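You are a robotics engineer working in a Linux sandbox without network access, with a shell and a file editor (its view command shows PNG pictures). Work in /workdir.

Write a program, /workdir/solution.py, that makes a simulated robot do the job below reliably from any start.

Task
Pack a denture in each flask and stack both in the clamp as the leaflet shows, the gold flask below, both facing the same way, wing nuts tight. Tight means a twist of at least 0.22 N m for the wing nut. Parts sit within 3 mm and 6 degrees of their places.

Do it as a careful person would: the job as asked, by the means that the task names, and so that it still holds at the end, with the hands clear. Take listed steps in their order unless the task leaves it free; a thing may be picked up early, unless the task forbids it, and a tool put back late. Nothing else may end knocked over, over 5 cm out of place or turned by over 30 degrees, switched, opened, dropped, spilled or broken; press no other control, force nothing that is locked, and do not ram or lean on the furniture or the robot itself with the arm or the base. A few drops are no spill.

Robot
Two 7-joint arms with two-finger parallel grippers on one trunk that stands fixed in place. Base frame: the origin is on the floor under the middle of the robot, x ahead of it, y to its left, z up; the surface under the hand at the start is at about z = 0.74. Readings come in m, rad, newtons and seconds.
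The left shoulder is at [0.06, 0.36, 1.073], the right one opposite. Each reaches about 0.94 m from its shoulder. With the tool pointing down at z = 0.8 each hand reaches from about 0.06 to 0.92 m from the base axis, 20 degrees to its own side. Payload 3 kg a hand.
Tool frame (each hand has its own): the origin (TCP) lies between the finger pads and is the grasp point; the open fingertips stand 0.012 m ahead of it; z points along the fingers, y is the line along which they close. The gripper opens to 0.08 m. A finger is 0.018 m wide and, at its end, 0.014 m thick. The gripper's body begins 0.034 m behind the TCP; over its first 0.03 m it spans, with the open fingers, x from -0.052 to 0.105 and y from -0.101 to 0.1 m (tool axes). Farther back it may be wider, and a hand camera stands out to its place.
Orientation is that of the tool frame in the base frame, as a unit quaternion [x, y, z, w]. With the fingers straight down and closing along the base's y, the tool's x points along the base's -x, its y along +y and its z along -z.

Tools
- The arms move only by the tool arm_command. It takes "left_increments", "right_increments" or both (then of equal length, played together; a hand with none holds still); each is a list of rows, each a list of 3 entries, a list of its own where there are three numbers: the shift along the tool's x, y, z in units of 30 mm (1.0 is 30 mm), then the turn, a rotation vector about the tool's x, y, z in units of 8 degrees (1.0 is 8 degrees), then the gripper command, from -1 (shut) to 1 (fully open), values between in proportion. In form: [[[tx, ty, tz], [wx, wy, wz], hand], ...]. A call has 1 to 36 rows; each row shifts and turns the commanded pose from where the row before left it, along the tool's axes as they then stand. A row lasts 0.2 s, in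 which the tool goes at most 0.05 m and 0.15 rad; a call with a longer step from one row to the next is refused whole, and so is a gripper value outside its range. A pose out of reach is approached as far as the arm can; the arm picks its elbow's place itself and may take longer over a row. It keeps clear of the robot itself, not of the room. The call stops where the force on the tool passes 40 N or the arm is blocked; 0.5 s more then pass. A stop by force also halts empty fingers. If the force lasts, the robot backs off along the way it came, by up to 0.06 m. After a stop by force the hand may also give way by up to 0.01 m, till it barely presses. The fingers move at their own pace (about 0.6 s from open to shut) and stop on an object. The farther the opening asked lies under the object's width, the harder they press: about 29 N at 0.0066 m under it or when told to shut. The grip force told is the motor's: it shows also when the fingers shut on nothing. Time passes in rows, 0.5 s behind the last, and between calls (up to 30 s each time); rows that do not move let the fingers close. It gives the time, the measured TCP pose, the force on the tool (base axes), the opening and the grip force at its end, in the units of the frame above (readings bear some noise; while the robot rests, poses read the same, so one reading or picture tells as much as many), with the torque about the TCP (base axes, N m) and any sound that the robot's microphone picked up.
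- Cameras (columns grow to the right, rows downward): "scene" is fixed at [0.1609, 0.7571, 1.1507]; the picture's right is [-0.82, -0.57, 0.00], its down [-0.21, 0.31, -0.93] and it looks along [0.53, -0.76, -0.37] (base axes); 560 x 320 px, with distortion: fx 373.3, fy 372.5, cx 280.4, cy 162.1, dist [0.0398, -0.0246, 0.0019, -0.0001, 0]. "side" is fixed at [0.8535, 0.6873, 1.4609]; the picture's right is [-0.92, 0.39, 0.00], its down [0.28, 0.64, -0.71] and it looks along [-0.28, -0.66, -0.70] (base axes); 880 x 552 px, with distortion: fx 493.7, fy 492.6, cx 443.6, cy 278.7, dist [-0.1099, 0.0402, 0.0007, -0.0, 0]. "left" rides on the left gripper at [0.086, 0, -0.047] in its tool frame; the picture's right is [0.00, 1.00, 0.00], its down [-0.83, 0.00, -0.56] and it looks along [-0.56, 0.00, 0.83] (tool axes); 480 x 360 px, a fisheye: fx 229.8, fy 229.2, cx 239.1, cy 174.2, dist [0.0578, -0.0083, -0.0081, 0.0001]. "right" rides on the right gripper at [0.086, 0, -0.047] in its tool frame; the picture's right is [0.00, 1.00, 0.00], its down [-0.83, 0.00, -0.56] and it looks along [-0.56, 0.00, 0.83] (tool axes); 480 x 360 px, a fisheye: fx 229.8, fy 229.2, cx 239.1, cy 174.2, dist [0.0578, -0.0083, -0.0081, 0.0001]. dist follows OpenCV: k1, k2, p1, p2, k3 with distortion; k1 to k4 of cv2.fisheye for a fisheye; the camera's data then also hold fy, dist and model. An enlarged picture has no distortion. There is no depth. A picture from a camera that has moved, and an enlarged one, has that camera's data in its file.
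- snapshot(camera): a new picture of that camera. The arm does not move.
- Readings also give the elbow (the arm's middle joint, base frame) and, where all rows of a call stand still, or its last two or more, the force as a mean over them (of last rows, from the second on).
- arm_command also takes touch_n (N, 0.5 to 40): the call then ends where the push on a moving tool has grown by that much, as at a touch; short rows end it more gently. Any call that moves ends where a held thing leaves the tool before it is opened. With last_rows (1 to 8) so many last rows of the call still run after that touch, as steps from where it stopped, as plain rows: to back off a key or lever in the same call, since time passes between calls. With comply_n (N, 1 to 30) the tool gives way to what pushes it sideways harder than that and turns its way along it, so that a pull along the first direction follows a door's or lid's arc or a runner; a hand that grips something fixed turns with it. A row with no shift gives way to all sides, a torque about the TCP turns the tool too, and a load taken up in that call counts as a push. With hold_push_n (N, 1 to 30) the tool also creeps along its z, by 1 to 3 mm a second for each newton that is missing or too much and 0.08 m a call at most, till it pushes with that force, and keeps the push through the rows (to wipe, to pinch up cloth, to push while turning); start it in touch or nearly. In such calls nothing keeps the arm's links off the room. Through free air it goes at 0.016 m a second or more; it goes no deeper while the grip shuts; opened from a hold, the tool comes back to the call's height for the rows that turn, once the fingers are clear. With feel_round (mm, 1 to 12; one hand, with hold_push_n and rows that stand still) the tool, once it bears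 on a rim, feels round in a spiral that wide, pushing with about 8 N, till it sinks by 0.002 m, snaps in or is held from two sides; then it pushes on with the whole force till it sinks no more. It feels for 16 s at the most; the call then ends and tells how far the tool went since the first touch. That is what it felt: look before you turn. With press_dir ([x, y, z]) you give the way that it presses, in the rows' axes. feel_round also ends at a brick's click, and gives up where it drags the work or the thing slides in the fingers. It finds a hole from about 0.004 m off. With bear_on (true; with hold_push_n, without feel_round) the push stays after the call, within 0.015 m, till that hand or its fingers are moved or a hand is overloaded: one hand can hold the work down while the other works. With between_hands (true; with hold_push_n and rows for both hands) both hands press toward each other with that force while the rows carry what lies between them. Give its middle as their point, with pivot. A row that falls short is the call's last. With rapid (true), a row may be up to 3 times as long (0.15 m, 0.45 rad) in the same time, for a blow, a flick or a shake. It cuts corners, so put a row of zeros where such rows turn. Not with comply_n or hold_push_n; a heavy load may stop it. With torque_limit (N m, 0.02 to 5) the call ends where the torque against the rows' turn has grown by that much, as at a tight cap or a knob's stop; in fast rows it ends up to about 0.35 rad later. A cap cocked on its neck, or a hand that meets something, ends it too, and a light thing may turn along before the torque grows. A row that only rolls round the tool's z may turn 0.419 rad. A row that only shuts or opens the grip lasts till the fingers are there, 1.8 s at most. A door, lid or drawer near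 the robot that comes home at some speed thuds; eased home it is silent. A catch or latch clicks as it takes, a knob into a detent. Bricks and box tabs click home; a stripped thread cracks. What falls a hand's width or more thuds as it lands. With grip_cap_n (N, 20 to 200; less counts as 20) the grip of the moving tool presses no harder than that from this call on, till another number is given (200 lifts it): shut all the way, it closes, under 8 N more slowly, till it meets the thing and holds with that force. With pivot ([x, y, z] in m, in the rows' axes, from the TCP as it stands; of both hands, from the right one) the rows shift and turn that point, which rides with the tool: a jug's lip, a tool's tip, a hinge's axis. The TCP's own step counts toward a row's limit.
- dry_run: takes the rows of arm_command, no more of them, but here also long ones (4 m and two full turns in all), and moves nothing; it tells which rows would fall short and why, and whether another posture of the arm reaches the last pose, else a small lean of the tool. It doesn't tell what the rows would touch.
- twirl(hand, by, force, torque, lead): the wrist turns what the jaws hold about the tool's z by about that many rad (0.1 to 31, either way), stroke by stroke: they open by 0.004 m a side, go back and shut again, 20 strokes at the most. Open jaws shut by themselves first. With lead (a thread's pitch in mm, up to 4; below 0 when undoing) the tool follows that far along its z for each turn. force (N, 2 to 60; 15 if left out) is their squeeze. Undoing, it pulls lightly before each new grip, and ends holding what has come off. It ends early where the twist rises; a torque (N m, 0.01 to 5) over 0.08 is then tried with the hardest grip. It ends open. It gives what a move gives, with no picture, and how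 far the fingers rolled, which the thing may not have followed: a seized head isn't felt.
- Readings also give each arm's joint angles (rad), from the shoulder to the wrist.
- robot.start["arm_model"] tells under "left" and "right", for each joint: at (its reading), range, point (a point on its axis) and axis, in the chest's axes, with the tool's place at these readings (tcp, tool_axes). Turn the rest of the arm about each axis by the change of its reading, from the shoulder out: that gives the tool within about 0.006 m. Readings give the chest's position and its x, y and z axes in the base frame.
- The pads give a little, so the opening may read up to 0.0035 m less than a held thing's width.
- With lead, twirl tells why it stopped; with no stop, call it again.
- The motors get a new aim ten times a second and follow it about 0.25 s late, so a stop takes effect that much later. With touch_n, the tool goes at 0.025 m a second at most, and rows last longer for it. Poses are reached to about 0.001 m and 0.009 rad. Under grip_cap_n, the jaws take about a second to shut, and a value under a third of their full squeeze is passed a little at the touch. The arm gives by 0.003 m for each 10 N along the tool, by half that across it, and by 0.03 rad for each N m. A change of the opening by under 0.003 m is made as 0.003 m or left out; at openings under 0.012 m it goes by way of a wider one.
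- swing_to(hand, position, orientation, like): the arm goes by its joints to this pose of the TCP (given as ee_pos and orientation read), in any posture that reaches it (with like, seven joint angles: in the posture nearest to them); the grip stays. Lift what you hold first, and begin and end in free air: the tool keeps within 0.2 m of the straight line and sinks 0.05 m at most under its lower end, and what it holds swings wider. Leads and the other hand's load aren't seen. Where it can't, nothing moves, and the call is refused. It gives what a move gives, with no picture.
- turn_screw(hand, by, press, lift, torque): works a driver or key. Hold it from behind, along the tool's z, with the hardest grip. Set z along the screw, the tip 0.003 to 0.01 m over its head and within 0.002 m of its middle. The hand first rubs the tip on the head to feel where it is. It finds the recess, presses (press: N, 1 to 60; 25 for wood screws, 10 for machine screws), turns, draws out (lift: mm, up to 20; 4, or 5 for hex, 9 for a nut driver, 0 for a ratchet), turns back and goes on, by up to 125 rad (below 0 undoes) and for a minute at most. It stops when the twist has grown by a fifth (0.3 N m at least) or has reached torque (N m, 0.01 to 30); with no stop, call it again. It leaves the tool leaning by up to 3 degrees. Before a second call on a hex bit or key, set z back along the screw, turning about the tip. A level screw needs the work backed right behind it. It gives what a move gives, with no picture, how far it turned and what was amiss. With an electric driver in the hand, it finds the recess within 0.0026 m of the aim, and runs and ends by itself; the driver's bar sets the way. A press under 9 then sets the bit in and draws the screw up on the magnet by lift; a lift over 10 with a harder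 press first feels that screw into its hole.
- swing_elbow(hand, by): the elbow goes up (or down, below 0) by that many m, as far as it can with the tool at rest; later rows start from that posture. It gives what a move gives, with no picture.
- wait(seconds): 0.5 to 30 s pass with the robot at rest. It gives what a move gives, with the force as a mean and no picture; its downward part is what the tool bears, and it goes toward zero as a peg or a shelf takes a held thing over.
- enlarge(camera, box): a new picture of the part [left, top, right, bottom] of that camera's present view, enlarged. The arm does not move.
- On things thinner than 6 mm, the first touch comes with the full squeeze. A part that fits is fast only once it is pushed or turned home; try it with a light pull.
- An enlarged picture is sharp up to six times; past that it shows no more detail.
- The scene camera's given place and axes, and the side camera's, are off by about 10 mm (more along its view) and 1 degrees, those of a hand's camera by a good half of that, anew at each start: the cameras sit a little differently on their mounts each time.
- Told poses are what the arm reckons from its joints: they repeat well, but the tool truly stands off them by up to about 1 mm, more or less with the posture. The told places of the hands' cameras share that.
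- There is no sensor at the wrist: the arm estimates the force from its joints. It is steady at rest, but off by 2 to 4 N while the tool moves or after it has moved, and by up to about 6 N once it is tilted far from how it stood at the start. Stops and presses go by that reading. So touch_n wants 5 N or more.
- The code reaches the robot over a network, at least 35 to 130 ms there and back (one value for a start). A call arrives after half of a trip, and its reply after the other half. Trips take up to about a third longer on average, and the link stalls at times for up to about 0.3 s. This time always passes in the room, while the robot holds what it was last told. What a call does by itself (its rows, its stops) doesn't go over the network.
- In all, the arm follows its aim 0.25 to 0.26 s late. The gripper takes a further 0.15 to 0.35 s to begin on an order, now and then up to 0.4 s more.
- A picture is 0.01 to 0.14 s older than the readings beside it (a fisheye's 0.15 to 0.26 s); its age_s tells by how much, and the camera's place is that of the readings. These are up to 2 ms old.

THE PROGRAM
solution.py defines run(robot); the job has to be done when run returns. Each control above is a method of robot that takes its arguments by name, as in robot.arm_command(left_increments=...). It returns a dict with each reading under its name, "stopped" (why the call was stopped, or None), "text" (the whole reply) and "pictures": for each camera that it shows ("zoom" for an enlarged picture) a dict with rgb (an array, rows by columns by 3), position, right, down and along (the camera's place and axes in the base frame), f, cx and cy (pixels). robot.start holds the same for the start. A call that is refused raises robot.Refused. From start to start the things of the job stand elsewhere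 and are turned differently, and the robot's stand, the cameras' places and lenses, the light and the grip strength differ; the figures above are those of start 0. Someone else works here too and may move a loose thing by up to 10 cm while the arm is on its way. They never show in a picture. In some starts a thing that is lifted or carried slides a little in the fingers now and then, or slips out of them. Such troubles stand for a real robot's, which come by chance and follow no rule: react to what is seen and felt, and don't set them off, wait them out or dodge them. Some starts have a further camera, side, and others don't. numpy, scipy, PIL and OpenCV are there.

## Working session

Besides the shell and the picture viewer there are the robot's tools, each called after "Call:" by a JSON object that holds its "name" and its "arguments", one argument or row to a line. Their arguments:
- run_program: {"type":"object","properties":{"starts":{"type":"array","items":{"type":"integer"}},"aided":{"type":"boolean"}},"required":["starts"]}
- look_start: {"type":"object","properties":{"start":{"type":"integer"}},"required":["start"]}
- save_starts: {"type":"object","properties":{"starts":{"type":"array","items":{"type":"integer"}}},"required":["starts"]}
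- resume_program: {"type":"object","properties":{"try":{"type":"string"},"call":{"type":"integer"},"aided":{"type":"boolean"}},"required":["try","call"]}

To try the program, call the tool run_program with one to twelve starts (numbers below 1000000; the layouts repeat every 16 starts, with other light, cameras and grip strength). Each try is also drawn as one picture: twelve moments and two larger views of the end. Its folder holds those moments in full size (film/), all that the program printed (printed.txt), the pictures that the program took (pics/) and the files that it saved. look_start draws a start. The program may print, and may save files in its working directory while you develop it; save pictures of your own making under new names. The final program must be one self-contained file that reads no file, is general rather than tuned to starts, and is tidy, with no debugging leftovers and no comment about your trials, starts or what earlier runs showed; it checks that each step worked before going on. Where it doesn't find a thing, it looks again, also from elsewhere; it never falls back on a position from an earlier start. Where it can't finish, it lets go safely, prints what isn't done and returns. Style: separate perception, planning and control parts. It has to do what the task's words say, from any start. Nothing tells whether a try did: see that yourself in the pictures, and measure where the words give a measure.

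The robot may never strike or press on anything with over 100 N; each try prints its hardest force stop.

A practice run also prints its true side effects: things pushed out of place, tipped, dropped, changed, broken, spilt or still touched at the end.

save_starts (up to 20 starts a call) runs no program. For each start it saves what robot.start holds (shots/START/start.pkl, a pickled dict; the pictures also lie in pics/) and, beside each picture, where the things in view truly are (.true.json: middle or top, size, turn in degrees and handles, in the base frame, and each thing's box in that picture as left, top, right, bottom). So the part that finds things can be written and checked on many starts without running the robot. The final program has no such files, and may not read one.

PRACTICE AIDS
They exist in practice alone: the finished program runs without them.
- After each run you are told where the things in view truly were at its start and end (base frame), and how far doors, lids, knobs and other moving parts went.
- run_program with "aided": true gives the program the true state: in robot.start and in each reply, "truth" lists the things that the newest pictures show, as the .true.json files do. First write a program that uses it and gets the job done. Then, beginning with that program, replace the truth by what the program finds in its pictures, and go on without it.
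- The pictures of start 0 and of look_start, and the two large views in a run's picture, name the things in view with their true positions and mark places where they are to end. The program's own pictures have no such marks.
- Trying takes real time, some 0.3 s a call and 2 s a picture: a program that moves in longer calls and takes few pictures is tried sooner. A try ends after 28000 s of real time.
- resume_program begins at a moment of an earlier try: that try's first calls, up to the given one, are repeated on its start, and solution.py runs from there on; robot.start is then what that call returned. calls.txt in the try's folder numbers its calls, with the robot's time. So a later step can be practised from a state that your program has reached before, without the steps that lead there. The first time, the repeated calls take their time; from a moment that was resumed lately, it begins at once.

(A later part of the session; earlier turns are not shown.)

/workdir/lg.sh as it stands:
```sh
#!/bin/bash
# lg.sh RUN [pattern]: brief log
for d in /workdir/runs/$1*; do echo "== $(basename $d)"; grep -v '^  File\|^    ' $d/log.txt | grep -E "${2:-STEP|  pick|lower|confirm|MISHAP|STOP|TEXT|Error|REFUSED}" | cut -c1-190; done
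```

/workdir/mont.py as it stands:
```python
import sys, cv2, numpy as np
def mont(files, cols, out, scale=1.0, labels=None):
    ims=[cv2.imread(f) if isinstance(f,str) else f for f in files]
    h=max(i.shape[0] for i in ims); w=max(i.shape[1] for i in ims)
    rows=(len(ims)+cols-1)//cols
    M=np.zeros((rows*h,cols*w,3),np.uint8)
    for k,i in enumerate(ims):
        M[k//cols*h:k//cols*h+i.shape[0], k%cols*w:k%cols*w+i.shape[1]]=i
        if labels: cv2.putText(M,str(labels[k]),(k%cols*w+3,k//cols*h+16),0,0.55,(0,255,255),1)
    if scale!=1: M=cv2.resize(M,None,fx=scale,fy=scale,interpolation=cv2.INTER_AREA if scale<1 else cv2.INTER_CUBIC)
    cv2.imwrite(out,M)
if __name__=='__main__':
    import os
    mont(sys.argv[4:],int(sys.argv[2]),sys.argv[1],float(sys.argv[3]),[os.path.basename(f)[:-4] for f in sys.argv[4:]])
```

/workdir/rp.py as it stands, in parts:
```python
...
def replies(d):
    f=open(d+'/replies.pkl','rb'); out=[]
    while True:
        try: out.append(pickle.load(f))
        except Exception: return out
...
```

Call:
{"name": "run_program", "arguments": {
  "starts": [0,1,2,3,4,5,6,7,8,9,10,11]
}}

```text
start 0: the program ran to its end; ended at 1526 s after 1100 calls; force stops 1, the hardest at 40 N; side effects: none; picture: runs/025_start0/film.png
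truly, at the start (base frame, m): flask clamp middle [0.586, 0.057, 0.843], turned 84.0 degrees; gold flask bottom middle [0.439, 0.233, 0.756], turned 153.0 degrees; knock-out disc middle [0.812, 0.337, 0.747], turned 4.0 degrees; plaster mould middle [0.502, 0.373, 0.754], turned 21.0 degrees; upper denture middle [0.774, 0.228, 0.748], turned -136.0 degrees; gold flask top middle [0.657, 0.233, 0.758], turned -95.0 degrees; gold flask lid middle [0.688, 0.35, 0.749], turned -92.0 degrees; silver flask bottom middle [0.442, -0.052, 0.756], turned -81.0 degrees; knock-out disc middle [0.76, -0.261, 0.747], turned -63.0 degrees; plaster mould middle [0.478, -0.219, 0.754], turned -45.0 degrees; upper denture middle [0.78, -0.113, 0.748], turned -83.0 degrees; silver flask top middle [0.689, -0.121, 0.758], turned -85.0 degrees; silver flask lid middle [0.649, -0.299, 0.749], turned 94.0 degrees; pressure bar middle [0.689, 0.084, 0.746], turned -91.0 degrees; red spring middle [0.775, 0.136, 0.761], turned -177.0 degrees; thick washer middle [0.735, 0.051, 0.743], turned -135.0 degrees
truly, at the end (base frame, m): flask clamp middle [0.587, 0.057, 0.843], turned 84.0 degrees; gold flask bottom middle [0.587, 0.057, 0.77], turned 84.0 degrees; knock-out disc middle [0.587, 0.056, 0.769], turned 34.0 degrees; plaster mould middle [0.587, 0.057, 0.781], turned 83.0 degrees; upper denture middle [0.586, 0.056, 0.795], turned 83.0 degrees; gold flask top middle [0.587, 0.057, 0.799], turned 85.0 degrees; gold flask lid middle [0.587, 0.057, 0.82], turned 85.0 degrees; silver flask bottom middle [0.587, 0.057, 0.838], turned 85.0 degrees; knock-out disc middle [0.588, 0.057, 0.837], turned -45.0 degrees; plaster mould middle [0.588, 0.057, 0.849], turned 86.0 degrees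; upper denture middle [0.587, 0.057, 0.863], turned 86.0 degrees; silver flask top middle [0.587, 0.057, 0.866], turned 86.0 degrees; silver flask lid middle [0.587, 0.057, 0.888], turned 86.0 degrees; pressure bar middle [0.587, 0.057, 0.895], turned -96.0 degrees; red spring middle [0.579, -0.004, 0.912], turned 174.0 degrees; thick washer middle [0.593, 0.119, 0.927], turned 107.0 degrees
Both flasks are packed and clamped, and the wing nuts are tight.

start 1: the program ran to its end; ended at 804 s after 647 calls; force stops 0; side effects: none; picture: runs/025_start1/film.png
truly, at the start (base frame, m): flask clamp middle [0.594, 0.011, 0.843], turned -94.0 degrees; gold flask bottom middle [0.459, 0.148, 0.756], turned -94.0 degrees; knock-out disc middle [0.783, 0.154, 0.747], turned 22.0 degrees; plaster mould middle [0.486, 0.332, 0.754], turned -72.0 degrees; upper denture middle [0.83, 0.344, 0.748], turned 9.0 degrees; gold flask top middle [0.669, 0.177, 0.758], turned -90.0 degrees; gold flask lid middle [0.656, 0.294, 0.749], turned 168.0 degrees; silver flask bottom middle [0.438, 0.024, 0.756], turned -67.0 degrees; knock-out disc middle [0.606, -0.211, 0.747], turned -130.0 degrees; plaster mould middle [0.451, -0.135, 0.754], turned -82.0 degrees; upper denture middle [0.762, -0.154, 0.748], turned 170.0 degrees; silver flask top middle [0.485, -0.298, 0.758], turned -101.0 degrees; silver flask lid middle [0.734, -0.402, 0.749], turned -91.0 degrees; pressure bar middle [0.697, 0.015, 0.746], turned -90.0 degrees; red spring middle [0.521, -0.121, 0.751], turned -159.0 degrees; thick washer middle [0.523, -0.195, 0.743], turned -50.0 degrees
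truly, at the end (base frame, m): flask clamp middle [0.594, 0.011, 0.843], turned -94.0 degrees; gold flask bottom middle [0.594, 0.011, 0.77], turned -93.0 degrees; knock-out disc middle [0.783, 0.154, 0.747], turned 22.0 degrees; plaster mould middle [0.482, 0.338, 0.754], turned -71.0 degrees; upper denture middle [0.83, 0.344, 0.748], turned 9.0 degrees; gold flask top middle [0.521, 0.298, 0.772], turned -119.0 degrees; gold flask lid middle [0.656, 0.294, 0.749], turned 168.0 degrees; silver flask bottom middle [0.438, 0.024, 0.756], turned -67.0 degrees; knock-out disc middle [0.594, 0.011, 0.769], turned -108.0 degrees; plaster mould middle [0.594, 0.011, 0.781], turned -93.0 degrees; upper denture middle [0.594, 0.011, 0.795], turned -93.0 degrees; silver flask top middle [0.485, -0.298, 0.758], turned -101.0 degrees; silver flask lid middle [0.734, -0.402, 0.749], turned -91.0 degrees; pressure bar middle [0.697, 0.015, 0.746], turned -90.0 degrees; red spring middle [0.521, -0.121, 0.751], turned -159.0 degrees; thick washer middle [0.523, -0.195, 0.743], turned -50.0 degrees
Not done: fit the gold flask top, fit the gold flask lid, fit the silver flask bottom, fit the gold knock-out disc, fit the gold plaster mould, fit the red denture, fit the silver flask top, fit the s

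start 2: the program ran to its end; ended at 1148 s after 872 calls; force stops 0; side effects: fl spring1 is still touched; picture: runs/025_start2/film.png
truly, at the start (base frame, m): flask clamp middle [0.494, 0.014, 0.843], turned 171.0 degrees; gold flask bottom middle [0.449, 0.182, 0.756], turned -87.0 degrees; knock-out disc middle [0.77, 0.287, 0.747], turned -113.0 degrees; plaster mould middle [0.45, 0.402, 0.754], turned -39.0 degrees; upper denture middle [0.768, 0.211, 0.748], turned 1.0 degrees; gold flask top middle [0.6, 0.239, 0.758], turned -93.0 degrees; gold flask lid middle [0.676, 0.361, 0.749], turned -85.0 degrees; silver flask bottom middle [0.422, -0.127, 0.756], turned -46.0 degrees; knock-out disc middle [0.588, -0.144, 0.747], turned 178.0 degrees; plaster mould middle [0.552, -0.251, 0.754], turned -112.0 degrees; upper denture middle [0.77, -0.112, 0.748], turned -101.0 degrees; silver flask top middle [0.675, -0.093, 0.758], turned -98.0 degrees; silver flask lid middle [0.757, -0.311, 0.749], turned 159.0 degrees; pressure bar middle [0.697, 0.065, 0.746], turned -90.0 degrees; red spring middle [0.784, 0.342, 0.751], turned -9.0 degrees; thick washer middle [0.748, 0.277, 0.747], turned 169.0 degrees
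truly, at the end (base frame, m): 
Not done: fit the red spring, fit the silver washer, fit the silver washer, fit the gold wing nut, fit the gold wing nut, tighten the wing nuts.

start 3: the program ran to its end; ended at 1650 s after 1116 calls; force stops 0; side effects: none; picture: runs/025_start3/film.png
truly, at the start (base frame, m): flask clamp middle [0.511, 0.094, 0.843], turned -4.0 degrees; gold flask bottom middle [0.393, 0.231, 0.756], turned -30.0 degrees; knock-out disc middle [0.794, 0.323, 0.747], turned -10.0 degrees; plaster mould middle [0.566, 0.397, 0.754], turned 64.0 degrees; upper denture middle [0.798, 0.226, 0.748], turned -89.0 degrees; gold flask top middle [0.668, 0.228, 0.758], turned -87.0 degrees; gold flask lid middle [0.544, 0.254, 0.749], turned 49.0 degrees; silver flask bottom middle [0.503, -0.066, 0.756], turned 110.0 degrees; knock-out disc middle [0.525, -0.298, 0.747], turned 123.0 degrees; plaster mould middle [0.384, -0.238, 0.754], turned 39.0 degrees; upper denture middle [0.791, -0.148, 0.748], turned -21.0 degrees; silver flask top middle [0.661, -0.102, 0.758], turned -103.0 degrees; silver flask lid middle [0.679, -0.264, 0.749], turned -100.0 degrees; pressure bar middle [0.697, 0.065, 0.746], turned -90.0 degrees; red spring middle [0.617, -0.015, 0.751], turned 33.0 degrees; thick washer middle [0.665, 0.325, 0.743], turned 107.0 degrees
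truly, at the end (base frame, m): flask clamp middle [0.511, 0.094, 0.843], turned -5.0 degrees; gold flask bottom middle [0.512, 0.094, 0.77], turned -4.0 degrees; knock-out disc middle [0.513, 0.093, 0.837], turned -75.0 degrees; plaster mould middle [0.512, 0.093, 0.781], turned -4.0 degrees; upper denture middle [0.514, 0.094, 0.863], turned -3.0 degrees; gold flask top middle [0.512, 0.093, 0.799], turned -4.0 degrees; gold flask lid middle [0.513, 0.093, 0.82], turned -3.0 degrees; silver flask bottom middle [0.513, 0.093, 0.838], turned -3.0 degrees; knock-out disc middle [0.512, 0.094, 0.769], turned -115.0 degrees; plaster mould middle [0.513, 0.093, 0.849], turned -3.0 degrees; upper denture middle [0.512, 0.094, 0.795], turned -4.0 degrees; silver flask top middle [0.513, 0.093, 0.867], turned -3.0 degrees; silver flask lid middle [0.512, 0.093, 0.888], turned -3.0 degrees; pressure bar middle [0.512, 0.093, 0.895], turned -5.0 degrees; red spring middle [0.45, 0.098, 0.912], turned 44.0 degrees; thick washer middle [0.573, 0.088, 0.927], turned -177.0 degrees
Both flasks are packed and clamped, and the wing nuts are tight.

start 4: the program ran to its end; ended at 1590 s after 1074 calls; force stops 0; side effects: none; picture: runs/025_start4/film.png
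truly, at the start (base frame, m): flask clamp middle [0.609, 0.057, 0.843], turned -90.0 degrees; gold flask bottom middle [0.429, 0.184, 0.756], turned 75.0 degrees; knock-out disc middle [0.781, 0.338, 0.747], turned 115.0 degrees; plaster mould middle [0.398, 0.322, 0.754], turned -36.0 degrees; upper denture middle [0.551, 0.323, 0.748], turned -20.0 degrees; gold flask top middle [0.742, 0.23, 0.758], turned -76.0 degrees; gold flask lid middle [0.684, 0.362, 0.749], turned -85.0 degrees; silver flask bottom middle [0.556, -0.14, 0.756], turned 168.0 degrees; knock-out disc middle [0.773, -0.19, 0.747], turned -80.0 degrees; plaster mould middle [0.521, -0.277, 0.754], turned -131.0 degrees; upper denture middle [0.625, -0.322, 0.748], turned 84.0 degrees; silver flask top middle [0.675, -0.104, 0.758], turned -91.0 degrees; silver flask lid middle [0.669, -0.219, 0.749], turned -90.0 degrees; pressure bar middle [0.704, 0.05, 0.746], turned -92.0 degrees; red spring middle [0.777, 0.417, 0.751], turned -71.0 degrees; thick washer middle [0.79, -0.175, 0.747], turned 130.0 degrees
truly, at the end (base frame, m): flask clamp middle [0.609, 0.057, 0.843], turned -90.0 degrees; gold flask bottom middle [0.61, 0.057, 0.77], turned 90.0 degrees; knock-out disc middle [0.61, 0.058, 0.769], turned 76.0 degrees; plaster mould middle [0.61, 0.057, 0.781], turned 90.0 degrees; upper denture middle [0.609, 0.057, 0.795], turned 90.0 degrees; gold flask top middle [0.61, 0.058, 0.799], turned 90.0 degrees; gold flask lid middle [0.61, 0.058, 0.82], turned 90.0 degrees; silver flask bottom middle [0.61, 0.058, 0.838], turned 90.0 degrees; knock-out disc middle [0.61, 0.058, 0.837], turned -108.0 degrees; plaster mould middle [0.611, 0.059, 0.848], turned 90.0 degrees; upper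 denture middle [0.61, 0.059, 0.863], turned 90.0 degrees; silver flask top middle [0.61, 0.058, 0.866], turned 90.0 degrees; silver flask lid middle [0.61, 0.058, 0.888], turned 90.0 degrees; pressure bar middle [0.609, 0.057, 0.895], turned -90.0 degrees; red spring middle [0.61, -0.005, 0.912], turned -60.0 degrees; thick washer middle [0.61, 0.119, 0.927], turned 12.0 degrees
Both flasks are packed and clamped, and the wing nuts are tight.

start 5: the program ran to its end; ended at 1570 s after 1105 calls; force stops 0; side effects: none; picture: runs/025_start5/film.png
truly, at the start (base frame, m): flask clamp middle [0.595, -0.035, 0.843], turned -90.0 degrees; gold flask bottom middle [0.554, 0.119, 0.756], turned 167.0 degrees; knock-out disc middle [0.815, 0.329, 0.747], turned -127.0 degrees; plaster mould middle [0.415, 0.229, 0.754], turned 10.0 degrees; upper denture middle [0.763, 0.218, 0.748], turned 170.0 degrees; gold flask top middle [0.669, 0.127, 0.758], turned -90.0 degrees; gold flask lid middle [0.596, 0.267, 0.749], turned 4.0 degrees; silver flask bottom middle [0.464, -0.172, 0.756], turned -80.0 degrees; knock-out disc middle [0.809, -0.301, 0.747], turned -112.0 degrees; plaster mould middle [0.49, -0.307, 0.754], turned -140.0 degrees; upper denture middle [0.7, -0.242, 0.748], turned -158.0 degrees; silver flask top middle [0.435, -0.046, 0.758], turned -6.0 degrees; silver flask lid middle [0.612, -0.351, 0.749], turned -7.0 degrees; pressure bar middle [0.692, -0.058, 0.746], turned 86.0 degrees; red spring middle [0.751, 0.131, 0.751], turned -120.0 degrees; thick washer middle [0.831, -0.3, 0.747], turned -122.0 degrees
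truly, at the end (base frame, m): flask clamp middle [0.595, -0.035, 0.843], turned -90.0 degrees; gold flask bottom middle [0.595, -0.035, 0.77], turned 91.0 degrees; knock-out disc middle [0.594, -0.035, 0.769], turned -164.0 degrees; plaster mould middle [0.595, -0.034, 0.849], turned 91.0 degrees; upper denture middle [0.594, -0.035, 0.795], turned 91.0 degrees; gold flask top middle [0.595, -0.034, 0.799], turned 91.0 degrees; gold flask lid middle [0.595, -0.034, 0.82], turned 90.0 degrees; silver flask bottom middle [0.595, -0.034, 0.838], turned 91.0 degrees; knock-out disc middle [0.595, -0.035, 0.837], turned -139.0 degrees; plaster mould middle [0.595, -0.035, 0.781], turned 91.0 degrees; upper denture middle [0.594, -0.034, 0.863], turned 91.0 degrees; silver flask top middle [0.595, -0.034, 0.867], turned 91.0 degrees; silver flask lid middle [0.595, -0.034, 0.888], turned 91.0 degrees; pressure bar middle [0.594, -0.035, 0.895], turned 91.0 degrees; red spring middle [0.595, -0.097, 0.912], turned -123.0 degrees; thick washer middle [0.594, 0.028, 0.927], turned 37.0 degrees
Both flasks are packed and clamped, and the wing nuts are tight.

start 6: the program ran to its end; ended at 1541 s after 1066 calls; force stops 1, the hardest at 42 N; side effects: none; picture: runs/025_start6/film.png
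truly, at the start (base frame, m): flask clamp middle [0.591, 0.075, 0.843], turned -92.0 degrees; gold flask bottom middle [0.453, 0.243, 0.756], turned -39.0 degrees; knock-out disc middle [0.747, 0.35, 0.747], turned 107.0 degrees; plaster mould middle [0.485, 0.382, 0.754], turned -53.0 degrees; upper denture middle [0.681, 0.216, 0.748], turned -74.0 degrees; gold flask top middle [0.457, 0.059, 0.758], turned 87.0 degrees; gold flask lid middle [0.64, 0.327, 0.749], turned 21.0 degrees; silver flask bottom middle [0.429, -0.063, 0.756], turned 12.0 degrees; knock-out disc middle [0.658, -0.366, 0.747], turned -45.0 degrees; plaster mould middle [0.503, -0.278, 0.754], turned 159.0 degrees; upper denture middle [0.586, -0.088, 0.748], turned -60.0 degrees; silver flask top middle [0.697, -0.1, 0.758], turned 73.0 degrees; silver flask lid middle [0.669, -0.219, 0.749], turned -90.0 degrees; pressure bar middle [0.702, 0.066, 0.746], turned -94.0 degrees; red spring middle [0.77, 0.232, 0.751], turned -45.0 degrees; thick washer middle [0.795, -0.023, 0.75], turned 42.0 degrees
truly, at the end (base frame, m): flask clamp middle [0.591, 0.074, 0.843], turned -93.0 degrees; gold flask bottom middle [0.591, 0.074, 0.77], turned -93.0 degrees; knock-out disc middle [0.592, 0.074, 0.837], turned 99.0 degrees; plaster mould middle [0.591, 0.074, 0.781], turned -93.0 degrees; upper denture middle [0.594, 0.073, 0.863], turned -93.0 degrees; gold flask top middle [0.591, 0.074, 0.799], turned -93.0 degrees; gold flask lid middle [0.592, 0.074, 0.82], turned -93.0 degrees; silver flask bottom middle [0.592, 0.074, 0.838], turned -93.0 degrees; knock-out disc middle [0.591, 0.075, 0.769], turned -18.0 degrees; plaster mould middle [0.592, 0.074, 0.849], turned -93.0 degrees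; upper denture middle [0.593, 0.074, 0.795], turned -93.0 degrees; silver flask top middle [0.592, 0.074, 0.866], turned -93.0 degrees; silver flask lid middle [0.592, 0.074, 0.888], turned -93.0 degrees; pressure bar middle [0.592, 0.074, 0.895], turned -93.0 degrees; red spring middle [0.595, 0.135, 0.912], turned -49.0 degrees; thick washer middle [0.595, 0.135, 0.927], turned -1.0 degrees
Both flasks are packed and clamped, and the wing nuts are tight.

start 7: the program ran to its end; ended at 1265 s after 1040 calls; force stops 0; side effects: none; picture: runs/025_start7/film.png
truly, at the start (base frame, m): flask clamp middle [0.599, 0.012, 0.843], turned -93.0 degrees; gold flask bottom middle [0.55, 0.198, 0.756], turned -121.0 degrees; knock-out disc middle [0.577, 0.315, 0.747], turned 60.0 degrees; plaster mould middle [0.468, 0.35, 0.754], turned -126.0 degrees; upper denture middle [0.838, 0.369, 0.748], turned -99.0 degrees; gold flask top middle [0.668, 0.168, 0.758], turned -89.0 degrees; gold flask lid middle [0.677, 0.278, 0.749], turned -92.0 degrees; silver flask bottom middle [0.42, -0.068, 0.756], turned 173.0 degrees; knock-out disc middle [0.594, -0.265, 0.747], turned -13.0 degrees; plaster mould middle [0.488, -0.253, 0.754], turned -115.0 degrees; upper denture middle [0.724, -0.159, 0.748], turned 96.0 degrees; silver flask top middle [0.841, -0.334, 0.758], turned 119.0 degrees; silver flask lid middle [0.679, -0.402, 0.749], turned -50.0 degrees; pressure bar middle [0.7, -0.021, 0.746], turned -94.0 degrees; red spring middle [0.792, 0.163, 0.751], turned 126.0 degrees; thick washer middle [0.803, 0.101, 0.751], turned -136.0 degrees
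truly, at the end (base frame, m): flask clamp middle [0.599, 0.012, 0.843], turned -93.0 degrees; gold flask bottom middle [0.6, 0.013, 0.77], turned 86.0 degrees; knock-out disc middle [0.6, 0.013, 0.837], turned 9.0 degrees; plaster mould middle [0.6, 0.013, 0.781], turned 86.0 degrees; upper denture middle [0.598, 0.013, 0.863], turned 87.0 degrees; gold flask top middle [0.599, 0.012, 0.799], turned 87.0 degrees; gold flask lid middle [0.599, 0.012, 0.82], turned 87.0 degrees; silver flask bottom middle [0.599, 0.013, 0.838], turned 87.0 degrees; knock-out disc middle [0.6, 0.012, 0.769], turned 13.0 degrees; plaster mould middle [0.599, 0.013, 0.849], turned 87.0 degrees; upper denture middle [0.599, 0.013, 0.795], turned 86.0 degrees; silver flask top middle [0.599, 0.013, 0.867], turned 87.0 degrees; silver flask lid middle [0.599, 0.013, 0.888], turned 87.0 degrees; pressure bar middle [0.6, 0.013, 0.896], turned -93.0 degrees; red spring middle [0.595, -0.05, 0.913], turned 135.0 degrees; thick washer middle [0.803, 0.101, 0.751], turned -136.0 degrees
Not done: fit the silver washer, fit the gold wing nut, fit the gold wing nut, tighten the wing nuts.

start 8: the program ran to its end; ended at 666 s after 463 calls; force stops 0; side effects: none; picture: runs/025_start8/film.png
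truly, at the start (base frame, m): flask clamp middle [0.577, -0.002, 0.843], turned 1.0 degrees; gold flask bottom middle [0.528, 0.143, 0.756], turned -91.0 degrees; knock-out disc middle [0.827, 0.234, 0.747], turned -110.0 degrees; plaster mould middle [0.576, 0.276, 0.754], turned -162.0 degrees; upper denture middle [0.826, 0.16, 0.748], turned -99.0 degrees; gold flask top middle [0.682, 0.14, 0.758], turned -91.0 degrees; gold flask lid middle [0.735, 0.258, 0.749], turned -88.0 degrees; silver flask bottom middle [0.473, -0.14, 0.756], turned 44.0 degrees; knock-out disc middle [0.722, -0.356, 0.747], turned -90.0 degrees; plaster mould middle [0.52, -0.31, 0.754], turned -28.0 degrees; upper denture middle [0.846, -0.193, 0.748], turned -98.0 degrees; silver flask top middle [0.71, -0.185, 0.758], turned 171.0 degrees; silver flask lid middle [0.826, -0.414, 0.749], turned 42.0 degrees; pressure bar middle [0.732, -0.032, 0.746], turned -104.0 degrees; red spring middle [0.817, -0.101, 0.761], turned -60.0 degrees; thick washer middle [0.573, -0.119, 0.743], turned 71.0 degrees
truly, at the end (base frame, m): flask clamp middle [0.577, -0.002, 0.843], turned 1.0 degrees; gold flask bottom middle [0.577, -0.002, 0.77], turned 1.0 degrees; knock-out disc middle [0.647, 0.029, 0.761], turned -11.0 degrees; plaster mould middle [0.577, -0.003, 0.781], turned 1.0 degrees; upper denture middle [0.577, -0.001, 0.795], turned 1.0 degrees; gold flask top middle [0.577, -0.002, 0.799], turned 1.0 degrees; gold flask lid middle [0.577, -0.002, 0.82], turned 0.0 degrees; silver flask bottom middle [0.576, -0.002, 0.838], turned 1.0 degrees; knock-out disc middle [0.577, -0.002, 0.769], turned 61.0 degrees; plaster mould middle [0.52, -0.31, 0.754], turned -28.0 degrees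; upper denture middle [0.846, -0.193, 0.748], turned -98.0 degrees; silver flask top middle [0.71, -0.185, 0.758], turned 171.0 degrees; silver flask lid middle [0.826, -0.414, 0.749], turned 42.0 degrees; pressure bar middle [0.732, -0.032, 0.746], turned -104.0 degrees; red spring middle [0.817, -0.101, 0.761], turned -60.0 degrees; thick washer middle [0.573, -0.119, 0.743], turned 71.0 degrees
Not done: fit the gold knock-out disc, fit the gold plaster mould, fit the red denture, fit the silver flask top, fit the silver flask lid, fit the blue pressure bar, fit the red spring, fit the red s

start 9: the program ran to its end; ended at 1419 s after 944 calls; force stops 0; side effects: none; picture: runs/025_start9/film.png
truly, at the start (base frame, m): flask clamp middle [0.595, 0.078, 0.843], turned -91.0 degrees; gold flask bottom middle [0.483, 0.24, 0.756], turned -116.0 degrees; knock-out disc middle [0.787, 0.412, 0.747], turned -174.0 degrees; plaster mould middle [0.431, 0.37, 0.754], turned -158.0 degrees; upper denture middle [0.724, 0.206, 0.748], turned -2.0 degrees; gold flask top middle [0.609, 0.233, 0.758], turned -102.0 degrees; gold flask lid middle [0.656, 0.36, 0.749], turned -91.0 degrees; silver flask bottom middle [0.562, -0.088, 0.756], turned -83.0 degrees; knock-out disc middle [0.746, -0.233, 0.747], turned 91.0 degrees; plaster mould middle [0.505, -0.207, 0.754], turned 87.0 degrees; upper denture middle [0.43, 0.028, 0.748], turned 106.0 degrees; silver flask top middle [0.676, -0.083, 0.758], turned -97.0 degrees; silver flask lid middle [0.615, -0.212, 0.749], turned 104.0 degrees; pressure bar middle [0.692, 0.075, 0.746], turned -87.0 degrees; red spring middle [0.771, 0.353, 0.751], turned 69.0 degrees; thick washer middle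 [0.78, 0.134, 0.753], turned -44.0 degrees
truly, at the end (base frame, m): flask clamp middle [0.595, 0.078, 0.843], turned -91.0 degrees; gold flask bottom middle [0.595, 0.078, 0.77], turned 89.0 degrees; knock-out disc middle [0.595, 0.078, 0.769], turned 145.0 degrees; plaster mould middle [0.595, 0.077, 0.781], turned 89.0 degrees; upper denture middle [0.595, 0.077, 0.863], turned 90.0 degrees; gold flask top middle [0.595, 0.078, 0.799], turned 89.0 degrees; gold flask lid middle [0.596, 0.078, 0.82], turned 89.0 degrees; silver flask bottom middle [0.596, 0.077, 0.838], turned 89.0 degrees; knock-out disc middle [0.596, 0.078, 0.837], turned 60.0 degrees; plaster mould middle [0.596, 0.078, 0.849], turned 89.0 degrees; upper denture middle [0.594, 0.077, 0.795], turned 89.0 degrees; silver flask top middle [0.595, 0.078, 0.867], turned 89.0 degrees; silver flask lid middle [0.595, 0.078, 0.888], turned 89.0 degrees; pressure bar middle [0.595, 0.078, 0.895], turned -91.0 degrees; red spring middle [0.594, 0.016, 0.912], turned 76.0 degrees; thick washer middle [0.593, 0.016, 0.927], turned 137.0 degrees
Both flasks are packed and clamped, and the wing nuts are tight.

start 10: the program ran to its end; ended at 1444 s after 998 calls; force stops 0; side effects: none; picture: runs/025_start10/film.png
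truly, at the start (base frame, m): flask clamp middle [0.55, 0.056, 0.843], turned -32.0 degrees; gold flask bottom middle [0.511, 0.249, 0.756], turned -90.0 degrees; knock-out disc middle [0.823, 0.346, 0.747], turned -102.0 degrees; plaster mould middle [0.528, 0.414, 0.754], turned 22.0 degrees; upper denture middle [0.822, 0.226, 0.748], turned -87.0 degrees; gold flask top middle [0.695, 0.229, 0.758], turned -75.0 degrees; gold flask lid middle [0.659, 0.359, 0.749], turned 92.0 degrees; silver flask bottom middle [0.597, -0.095, 0.756], turned -92.0 degrees; knock-out disc middle [0.511, -0.322, 0.747], turned -156.0 degrees; plaster mould middle [0.405, -0.167, 0.754], turned -121.0 degrees; upper denture middle [0.823, -0.11, 0.748], turned -72.0 degrees; silver flask top middle [0.704, -0.109, 0.758], turned -91.0 degrees; silver flask lid middle [0.762, -0.256, 0.749], turned -21.0 degrees; pressure bar middle [0.753, 0.056, 0.746], turned -93.0 degrees; red spring middle [0.74, 0.359, 0.751], turned 159.0 degrees; thick washer middle [0.864, -0.27, 0.743], turned -160.0 degrees
truly, at the end (base frame, m): flask clamp middle [0.55, 0.056, 0.843], turned -33.0 degrees; gold flask bottom middle [0.55, 0.056, 0.77], turned 148.0 degrees; knock-out disc middle [0.549, 0.056, 0.837], turned -73.0 degrees; plaster mould middle [0.549, 0.055, 0.849], turned 149.0 degrees; upper denture middle [0.55, 0.055, 0.795], turned 147.0 degrees; gold flask top middle [0.55, 0.056, 0.799], turned 148.0 degrees; gold flask lid middle [0.549, 0.056, 0.82], turned 148.0 degrees; silver flask bottom middle [0.549, 0.055, 0.838], turned 149.0 degrees; knock-out disc middle [0.551, 0.055, 0.769], turned -43.0 degrees; plaster mould middle [0.55, 0.056, 0.781], turned 147.0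 degrees; upper denture middle [0.549, 0.055, 0.863], turned 149.0 degrees; silver flask top middle [0.549, 0.056, 0.867], turned 148.0 degrees; silver flask lid middle [0.549, 0.056, 0.888], turned 148.0 degrees; pressure bar middle [0.549, 0.056, 0.895], turned 147.0 degrees; red spring middle [0.602, 0.022, 0.912], turned 141.0 degrees; thick washer middle [0.498, 0.09, 0.927], turned 3.0 degrees
Both flasks are packed and clamped, and the wing nuts are tight.

start 11: the program ran to its end; ended at 1666 s after 1151 calls; force stops 0; side effects: none; picture: runs/025_start11/film.png
truly, at the start (base frame, m): flask clamp middle [0.52, 0.047, 0.843], turned -3.0 degrees; gold flask bottom middle [0.483, 0.211, 0.756], turned -101.0 degrees; knock-out disc middle [0.707, 0.188, 0.747], turned 22.0 degrees; plaster mould middle [0.559, 0.341, 0.754], turned 161.0 degrees; upper denture middle [0.825, 0.339, 0.748], turned -160.0 degrees; gold flask top middle [0.6, 0.216, 0.758], turned -84.0 degrees; gold flask lid middle [0.687, 0.341, 0.749], turned -92.0 degrees; silver flask bottom middle [0.454, -0.081, 0.756], turned 10.0 degrees; knock-out disc middle [0.571, -0.082, 0.747], turned 169.0 degrees; plaster mould middle [0.51, -0.242, 0.754], turned -118.0 degrees; upper denture middle [0.792, -0.211, 0.748], turned 75.0 degrees; silver flask top middle [0.664, -0.092, 0.758], turned -96.0 degrees; silver flask lid middle [0.642, -0.231, 0.749], turned 115.0 degrees; pressure bar middle [0.655, 0.054, 0.746], turned -95.0 degrees; red spring middle [0.559, 0.141, 0.751], turned -176.0 degrees; thick washer middle [0.753, -0.037, 0.743], turned -152.0 degrees
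truly, at the end (base frame, m): flask clamp middle [0.52, 0.048, 0.843], turned -3.0 degrees; gold flask bottom middle [0.52, 0.048, 0.77], turned -2.0 degrees; knock-out disc middle [0.521, 0.048, 0.837], turned -45.0 degrees; plaster mould middle [0.52, 0.048, 0.781], turned -2.0 degrees; upper denture middle [0.52, 0.048, 0.795], turned -2.0 degrees; gold flask top middle [0.52, 0.047, 0.799], turned -2.0 degrees; gold flask lid middle [0.519, 0.048, 0.82], turned -2.0 degrees; silver flask bottom middle [0.52, 0.048, 0.838], turned -2.0 degrees; knock-out disc middle [0.52, 0.048, 0.769], turned 46.0 degrees; plaster mould middle [0.52, 0.048, 0.849], turned -2.0 degrees; upper denture middle [0.521, 0.048, 0.863], turned -2.0 degrees; silver flask top middle [0.52, 0.048, 0.867], turned -2.0 degrees; silver flask lid middle [0.521, 0.048, 0.888], turned -2.0 degrees; pressure bar middle [0.521, 0.048, 0.895], turned 177.0 degrees; red spring middle [0.459, 0.051, 0.913], turned 124.0 degrees; thick washer middle [0.459, 0.051, 0.927], turned -155.0 degrees
Both flasks are packed and clamped, and the wing nuts are tight.
```

```bash
cd /workdir && cp lib.py tmp/lib_025.py && ./lg.sh 025 'MISHAP|STOP|TEXT|Error|REFUSED|DONE|FEEL' | grep -v "torque grew" | cut -c1-150
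```

```text
== 025_start0
  #239 MISHAP the flask top can't be made out in the fingers
  #242 MISHAP the flask top can't be made out in the fingers
  #372 STOP stopped (left hand): the held thing left the tool; the commanded pose is now the measured one
  #372 TEXT ' -0.0001, 0.0], [0.0001, 1.0, 0.0003], [0.0, -0.0003, 1.0]]\nheard: thud\nstopped (left hand): the held thing left the tool; the commande
  #372 MISHAP the flask lid slipped out of the fingers
  #416 STOP stopped in row 6 (left hand): the force on the tool passed its limit at 40 N (the readings are from after the 
  #707 STOP stopped in row 1 (left hand): the held thing left the tool; the commanded pose is now the measured one
  #707 MISHAP the washer slipped out of the fingers
DONE t=1522 cpu=142 mishaps 4
== 025_start1
  #102 MISHAP the flask bottom isn't where it was
  #321 STOP stopped in row 4 (left hand): the held thing left the tool; the commanded pose is now the measured one
  #321 MISHAP the flask top slipped out of the fingers
  #405 MISHAP the flask top isn't where it was
  #483 MISHAP no flask top in sight
  #561 MISHAP the flask top isn't where it was
  #645 MISHAP the flask top isn't where it was
== 025_start10
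DONE t=1440 cpu=102 mishaps 0
== 025_start11
  #465 STOP stopped (right hand): the held thing left the tool; the commanded pose is now the measured one
  #465 TEXT '01, 0.0004], [-0.0001, 1.0, -0.001], [-0.0004, 0.001, 1.0]]\nheard: thud\nstopped (right hand): the held thing left the tool; the command
  #465 MISHAP the flask lid slipped out of the fingers
  #489 MISHAP the clamp isn't where it was
  REFUSED swing_to it found no way there; nothing moved
  #661 STOP stopped (left hand): the held thing left the tool; the commanded pose is now the measured one
  #661 TEXT '1, 0.0004], [0.0001, 1.0, 0.0008], [-0.0004, -0.0008, 1.0]]\nheard: thud\nstopped (left hand): the held thing left the tool; the commande
  #661 MISHAP the spring slipped out of the fingers
  REFUSED swing_to it found no way there; nothing moved
DONE t=1663 cpu=144 mishaps 3
== 025_start2
  #271 STOP stopped in row 4 (left hand): the held thing left the tool; the commanded pose is now the measured one
  #271 TEXT ', -0.0001], [-0.0001, 1.0, -0.0001], [0.0001, 0.0001, 1.0]]\nheard: thud\nstopped in row 4 (left hand): the held thing left the tool; the
  #271 MISHAP the flask lid slipped out of the fingers
  #362 STOP stopped in row 4 (left hand): the held thing left the tool; the commanded pose is now the measured one
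  #362 TEXT ' [[1.0, 0.0001, 0.0], [-0.0001, 1.0, 0.0], [0.0, 0.0, 1.0]]\nheard: thud\nstopped in row 4 (left hand): the held thing left the tool; the
  #362 MISHAP the washer slipped out of the fingers
  #488 STOP stopped (right hand): the held thing left the tool; the commanded pose is now the measured one
  #488 TEXT ', -0.0002], [-0.0003, 1.0, -0.0013], [0.0002, 0.0013, 1.0]]\nheard: thud\nstopped (right hand): the held thing left the tool; the command
  #488 MISHAP the plaster mould slipped out of the fingers
  #696 MISHAP no way to take the spring
  #775 MISHAP no way to take the spring
  REFUSED swing_to it found no way there; nothing moved
  #867 STOP stopped in row 8 (right hand): the arm was blocked (forearm on something outside); the commanded pose is now t
  #867 TEXT "rn about the tool's z of: [6.283, -0.698]\nthe right forearm leant on something, up to 65 N\nchest position: [0.0001, 0.0001, 1.073]\nche
  #867 MISHAP the right arm was stopped: stopped in row 8 (right hand): the arm was blocked (forearm on something outside); the commanded pose is now 
  #868 STOP stopped in row 6 (right hand): the arm was blocked (forearm on something outside); the commanded pose is now t
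  #868 TEXT "rn about the tool's z of: [6.283, -0.698]\nthe right forearm leant on something, up to 42 N\nchest position: [0.0002, -0.0, 1.073]\nchest
  #868 MISHAP the right arm was stopped: stopped in row 6 (right hand): the arm was blocked (forearm on something outside); the commanded pose is now 
  #869 STOP stopped in row 7 (right hand): the arm was blocked; the commanded pose is now the measured one
  #869 TEXT "rn about the tool's z of: [6.283, -0.698]\nthe right forearm leant on something, up to 21 N\nchest position: [0.0002, 0.0003, 1.073]\nche
  #869 MISHAP the right arm was stopped: stopped in row 7 (right hand): the arm was blocked; the commanded pose is now the measured one
  #870 STOP stopped in row 4 (right hand): the arm was blocked; the commanded pose is now the measured one
  #870 TEXT "rn about the tool's z of: [6.283, -0.698]\nthe right forearm leant on something, up to 25 N\nchest position: [0.0001, 0.0003, 1.073]\nche
  #870 MISHAP the right arm was stopped: stopped in row 4 (right hand): the arm was blocked; the commanded pose is now the measured one
  #871 STOP stopped in row 1 (right hand): the arm was blocked; the commanded pose is now the measured one
  #871 TEXT "rn about the tool's z of: [6.283, -0.698]\nthe right forearm leant on something, up to 26 N\nchest position: [0.0001, 0.0004, 1.073]\nche
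  #871 MISHAP the right arm was stopped: stopped in row 1 (right hand): the arm was blocked; the commanded pose is now the measured one
== 025_start3
  #102 MISHAP the flask bottom isn't where it was
  #455 STOP stopped in row 5 (right hand): the held thing left the tool; the commanded pose is now the measured one
  #456 MISHAP the plaster mould slipped out of the fingers
  #764 STOP stopped in row 4 (right hand): the held thing left the tool; the commanded pose is now the measured one
  #764 TEXT ' [[1.0, 0.0, -0.0001], [0.0, 1.0, 0.0], [0.0001, 0.0, 1.0]]\nheard: thud\nstopped in row 4 (right hand): the held thing left the tool; th
  #764 MISHAP the washer slipped out of the fingers
DONE t=1646 cpu=154 mishaps 3
== 025_start4
  #586 STOP stopped in row 4 (left hand): the held thing left the tool; the commanded pose is now the measured one
  #586 MISHAP the spring slipped out of the fingers
DONE t=1587 cpu=105 mishaps 1
== 025_start5
  #137 STOP stopped in row 3 (left hand): the held thing left the tool; the commanded pose is now the measured one
  #137 MISHAP the knock-out disc slipped out of the fingers
  #148 MISHAP the knock-out disc isn't where it was
  #455 MISHAP the washer isn't where it was put
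  #848 MISHAP the wing nut isn't where it was put
DONE t=1567 cpu=140 mishaps 4
== 025_start6
  #223 STOP stopped in row 1 (right hand): the force on the tool passed its limit at 42 N (the readings are from after the
  #223 MISHAP the right arm was stopped: stopped in row 1 (right hand): the force on the tool passed its limit at 42 N (the readings are from after th
  #226 MISHAP the denture can't be made out in the fingers
  #507 STOP stopped in row 5 (right hand): the held thing left the tool; the commanded pose is now the measured one
  #507 MISHAP the flask lid slipped out of the fingers
  #766 STOP stopped in row 2 (left hand): it sank and bears again, or is held from two sides; the commanded pose is now th
  #766 FEEL ["left joints allow a turn about the tool's z of: [1.222, -5.061]", 'the left tool went since the first touch: [-0.0029, 0.0002, -0.0062]'
DONE t=1536 cpu=113 mishaps 3
== 025_start7
  #561 MISHAP the spring isn't where it was
  #708 MISHAP no way to take the washer
  #796 MISHAP no washer in sight
  #875 MISHAP no way to take the washer
  #953 MISHAP no way to take the washer
  #1039 MISHAP no washer in sight
== 025_start8
  #211 MISHAP the denture sits badly in the fingers
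  #364 MISHAP the fingers missed the wing nut
  #412 STOP stopped (left hand): the held thing left the tool; the commanded pose is now the measured one
  #412 TEXT ' 0.0, 0.0007], [0.0, 1.0, 0.0005], [-0.0007, -0.0005, 1.0]]\nheard: thud\nstopped (left hand): the held thing left the tool; the commande
  #412 MISHAP the knock-out disc slipped out of the fingers
  #428 MISHAP something is in the way of the knock-out disc
  #445 MISHAP something is in the way of the knock-out disc
  #461 MISHAP something is in the way of the knock-out disc
== 025_start9
DONE t=1415 cpu=100 mishaps 0
```

View /workdir/runs/025_start9/film.png

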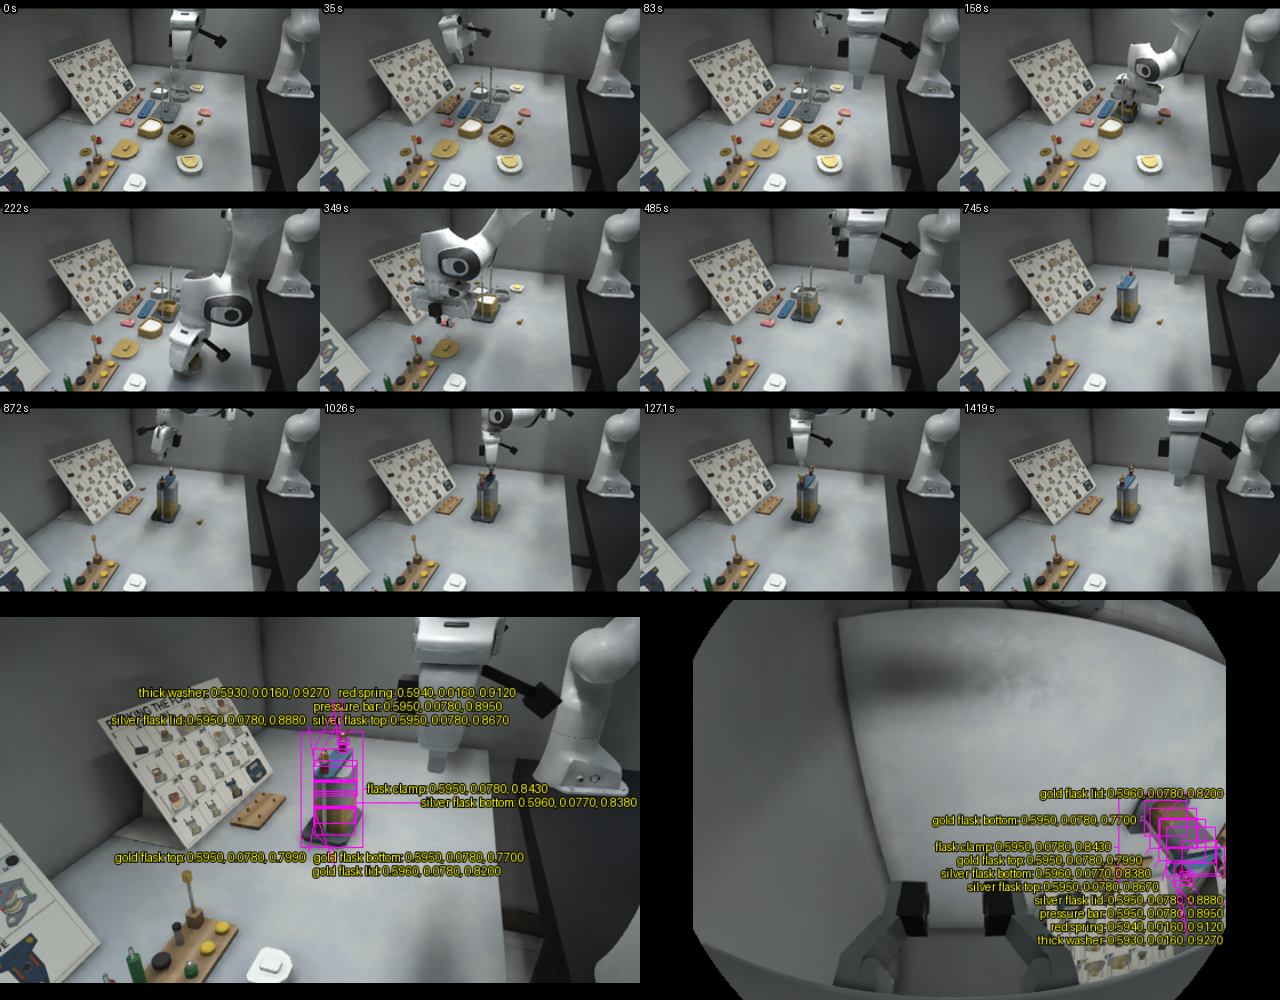

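```bash
cd /workdir && cat > slips.py <<'E'
import sys,glob,re,numpy as np
from rp import replies
for d in sorted(glob.glob('/workdir/runs/%s_*'%sys.argv[1])):
    L=open(d+'/log.txt').read().split('\n')
    if not any('left the tool' in l for l in L): continue
    R=replies(d)
    for i,(n,name,kw,r) in enumerate(R):
        if 'left the tool' in (r.get('stopped') or ''):
            side='left' if 'left hand' in r['stopped'] else 'right'
            k=next(j for j,l in enumerate(L) if l.startswith('  #%d STOP'%n)); pk=[l for l in L[:k] if l.startswith('  pick')][-1]
            aft=[l for l in L[k:k+14] if 'inspect/fit' in l][:2]
            print(d.split('start')[1],n,name[:5],np.round(np.array(r[side+'_ee_pos'])*1000),'gap %.0f'%(r[side+'_finger_gap']*1000),pk[7:].split(' lean')[0],'=>',[re.sub(r'.*fit_anyh \w+ | d\[.*','',a) for a in aft])
E
python slips.py 025; sed -n '/#3[01][0-9] /,/#406/p' runs/025_start1/log.txt | tail -32 | cut -c1-260
```

```text
0 372 swing [ 684.  327. 1003.] gap 0 flask lid [687.8 348.3 740.0|0.0 0.0 -91.8] left => ['0.90 [648.8 325.7 737.6|-0.0 -0.0 -124.9]']
0 707 arm_c [734.  50. 818.] gap 0 washer [735.4 50.3 740.0|0.0 0.0 4.5] left => ['0.76 [730.2 29.3 739.7|0.0 0.0 9.5]', '0.79 [729.9 29.6 740.3|3.0 -4.1 2.5]']
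1 321 arm_c [630. 175. 999.] gap 0 flask top [668.6 176.3 740.0|0.0 0.0 -90.0] left => ['0.10 [650.1 142.8 736.1|0.0 -0.0 83.9]', '0.10 [646.4 153.5 757.7|2.4 -26.8 81.9]']
11 465 swing [ 575.  -36. 1002.] gap 0 flask lid [642.1 -231.0 740.0|0.0 0.0 114.8] right => ['0.90 [547.4 -53.8 737.6|0.0 -0.0 5.5]']
11 661 swing [ 611.  211. 1120.] gap 0 spring [557.5 141.4 740.0|0.0 0.0 2.2] left => ['0.94 [614.4 209.8 740.4|-0.0 0.0 -5.7]', '0.97 [814.7 -59.6 739.6|0.0 -0.0 -9.1]']
2 271 arm_c [676. 361. 962.] gap 0 flask lid [674.5 361.1 740.0|0.0 0.0 -84.9] left => ['0.75 [674.9 361.7 739.5|-0.0 0.0 -79.1]', '0.82 [675.4 361.4 738.6|3.2 -0.4 -78.6]']
2 362 arm_c [746. 276. 941.] gap 0 washer [748.3 277.5 743.1|-10.5 -11.1 46.6] left => ['0.24 [776.3 286.8 743.9|-0.0 0.0 -2.1]', '0.32 [777.3 283.8 743.8|-12.1 43.6 -16.8]']
2 488 swing [ 555. -222. 1003.] gap 0 plaster mould [551.3 -251.0 740.0|0.0 0.0 -111.9] right => ['0.92 [553.5 -224.5 740.2|-0.0 0.0 -101.4]']
3 455 arm_c [516.  97. 905.] gap 18 plaster mould [383.9 -238.8 740.0|0.0 0.0 38.9] right => ['0.55 [512.8 94.1 845.2|0.0 0.0 -5.4]', '0.92 [507.3 91.1 850.7|15.9 9.6 -6.7]']
3 764 arm_c [ 858. -214.  956.] gap 0 washer [859.4 -212.2 740.0|0.0 0.0 1.1] right => ['0.75 [876.2 -214.3 738.7|0.0 -0.0 -2.4]', '0.76 [876.3 -214.2 738.6|0.2 -0.6 -5.5]']
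4 586 arm_c [453. -61. 779.] gap 0 spring [452.5 -60.8 740.0|0.0 0.0 0.2] left => ['0.93 [447.3 -61.7 739.3|-0.0 -0.0 0.2]', '0.94 [447.3 -61.7 740.0|-0.0 -0.0 -3.5]']
5 137 arm_c [815. 328. 817.] gap 0 knock-out disc [813.9 329.1 740.0|0.0 0.0 -0.5] left => ['0.84 [814.4 329.5 740.3|0.0 0.0 0.3]', '0.06 [835.1 336.4 767.1|0.0 0.0 0.7]']
6 507 arm_c [ 669. -219.  785.] gap 0 flask lid [669.1 -219.7 740.0|0.0 0.0 -90.0] right => ['0.81 [669.2 -221.4 738.7|0.0 0.0 -90.3]']
8 412 swing [ 658.   35. 1008.] gap 0 knock-out disc [827.1 233.8 740.0|0.0 0.0 0.5] left => ['0.14 [642.6 20.1 845.7|-0.0 0.0 5.5]', '0.25 [631.2 23.5 852.9|37.1 -8.8 -7.1]']
  #401 read_survey clamp(594,10)0.00 bottom(595,11)0.83 disc(594,11)0.94 mould(595,11)0.95 denture(596,12)0.88 board(785,15)0.75 bottom(438,24)0.90 top(484,-298)0.78 top(523,295)0.67 lid(734,-402)0.80 lid(656,292)0.80 denture(831,342)0.87 bar(697,15)0.92 disc(
STEP 4 flask top call 401 t=463 cpu=114
  pick flask top [523.4 294.8 740.0|0.0 0.0 64.6] left lean 0 cost 3.7 ((0, 38.6, 32.5), 90) -> [0.0 -38.6 42.3|-0.0 0.0 0.0]
  #405 pick/track TOP 0.33 [525.9 299.4 738.4|0.0 0.0 61.1] d[ 2.4  4.6 -1.6]
  #405 => track 0.33* 0.31 [526.1 299.7 738.0|0.0 0.0 61.1]
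  #405 MISHAP the flask top isn't where it was
Trouble: the flask top isn't where it was.
  #410 inspect/fit_anyh TOP 0.50 [520.3 296.7 751.9|0.0 0.0 54.8] d[-3.2  1.9 -3.1]
  #410 inspect/fit_anyh TOP 0.81 [517.1 299.6 755.1|15.0 -8.1 61.5] d[ 1.4  2.3 -1.9]
  #483 read_survey clamp(594,10)0.00 bottom(595,11)0.83 disc(595,11)0.94 mould(595,11)0.95 denture(596,11)0.88 board(785,14)0.79 bottom(438,24)0.90 top(485,-299)0.87 lid(734,-402)0.84 lid(656,293)0.79 mould(482,338)0.62 denture(830,343)0.72 bar(697,15)0.95 dis
STEP 4 flask top call 483 t=564 cpu=151
  #483 MISHAP no flask top in sight
Trouble: no flask top in sight.
  #557 read_survey clamp(594,10)0.00 bottom(595,11)0.83 disc(594,11)0.94 mould(595,11)0.95 denture(595,12)0.88 board(785,13)0.65 bottom(438,24)0.90 top(485,-299)0.90 top(523,295)0.61 lid(656,293)0.87 lid(734,-402)0.81 mould(482,338)0.63 denture(830,343)0.81 ba
STEP 4 flask top call 557 t=653 cpu=190
  pick flask top [522.8 294.9 740.0|0.0 0.0 62.4] left lean 0 cost 2.6 ((0, 38.6, 32.5), 90) -> [0.0 -38.6 40.8|-0.0 0.0 0.0]
  #561 pick/track TOP 0.35 [525.6 298.3 738.3|0.0 -0.0 61.3] d[ 2.8  3.5 -1.7]
  #561 => track 0.35* 0.34 [525.7 298.4 738.0|0.0 -0.0 61.3]
  #561 MISHAP the flask top isn't where it was
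Trouble: the flask top isn't where it was.
  #566 inspect/fit_anyh TOP 0.50 [521.5 297.9 747.9|0.0 -0.0 59.4] d[-1.3  3.1 -7.1]
  #566 inspect/fit_anyh TOP 0.82 [516.3 300.4 755.1|15.5 -8.6 61.3] d[ 1.3  3.  -1.9]
  #639 read_survey clamp(595,11)0.00 bottom(596,11)0.83 disc(595,11)0.94 mould(596,12)0.95 denture(596,12)0.88 board(786,16)0.76 bottom(439,23)0.87 top(485,-299)0.86 top(523,296)0.69 lid(734,-403)0.83 lid(656,293)0.78 denture(831,343)0.85 bar(697,15)0.92 disc(
STEP 4 flask top call 639 t=762 cpu=235
  pick flask top [522.6 296.1 740.0|0.0 0.0 61.0] left lean 0 cost 5.1 ((0, -38.6, 32.5), 90) -> [0.0 38.6 40.8|-0.0 0.0 0.0]
  #643 pick/track TOP 0.46 [525.1 297.9 741.2|-0.0 -0.0 54.6] d[2.5 1.8 1.2]
  #643 => track 0.46* 0.43 [525.1 297.7 741.4|-0.0 -0.0 54.6]
  #645 pick/track TOP 0.35 [525.3 301.7 739.7|-0.0 0.0 61.4] d[ 0.2  3.9 -0.3]
  #645 => track 0.36* 0.30 [525.4 302.0 739.6|-0.0 0.0 61.4]
  #645 MISHAP the flask top isn't where it was
Trouble: the flask top isn't where it was.
Not done: fit the gold flask top, fit the gold flask lid, fit the silver flask bottom, fit the gold knock-out disc, fit the gold plaster mould, fit the red denture, fit the silver flask top, fit the silver flask lid, fit the blue pressure bar, fit the red spri
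```

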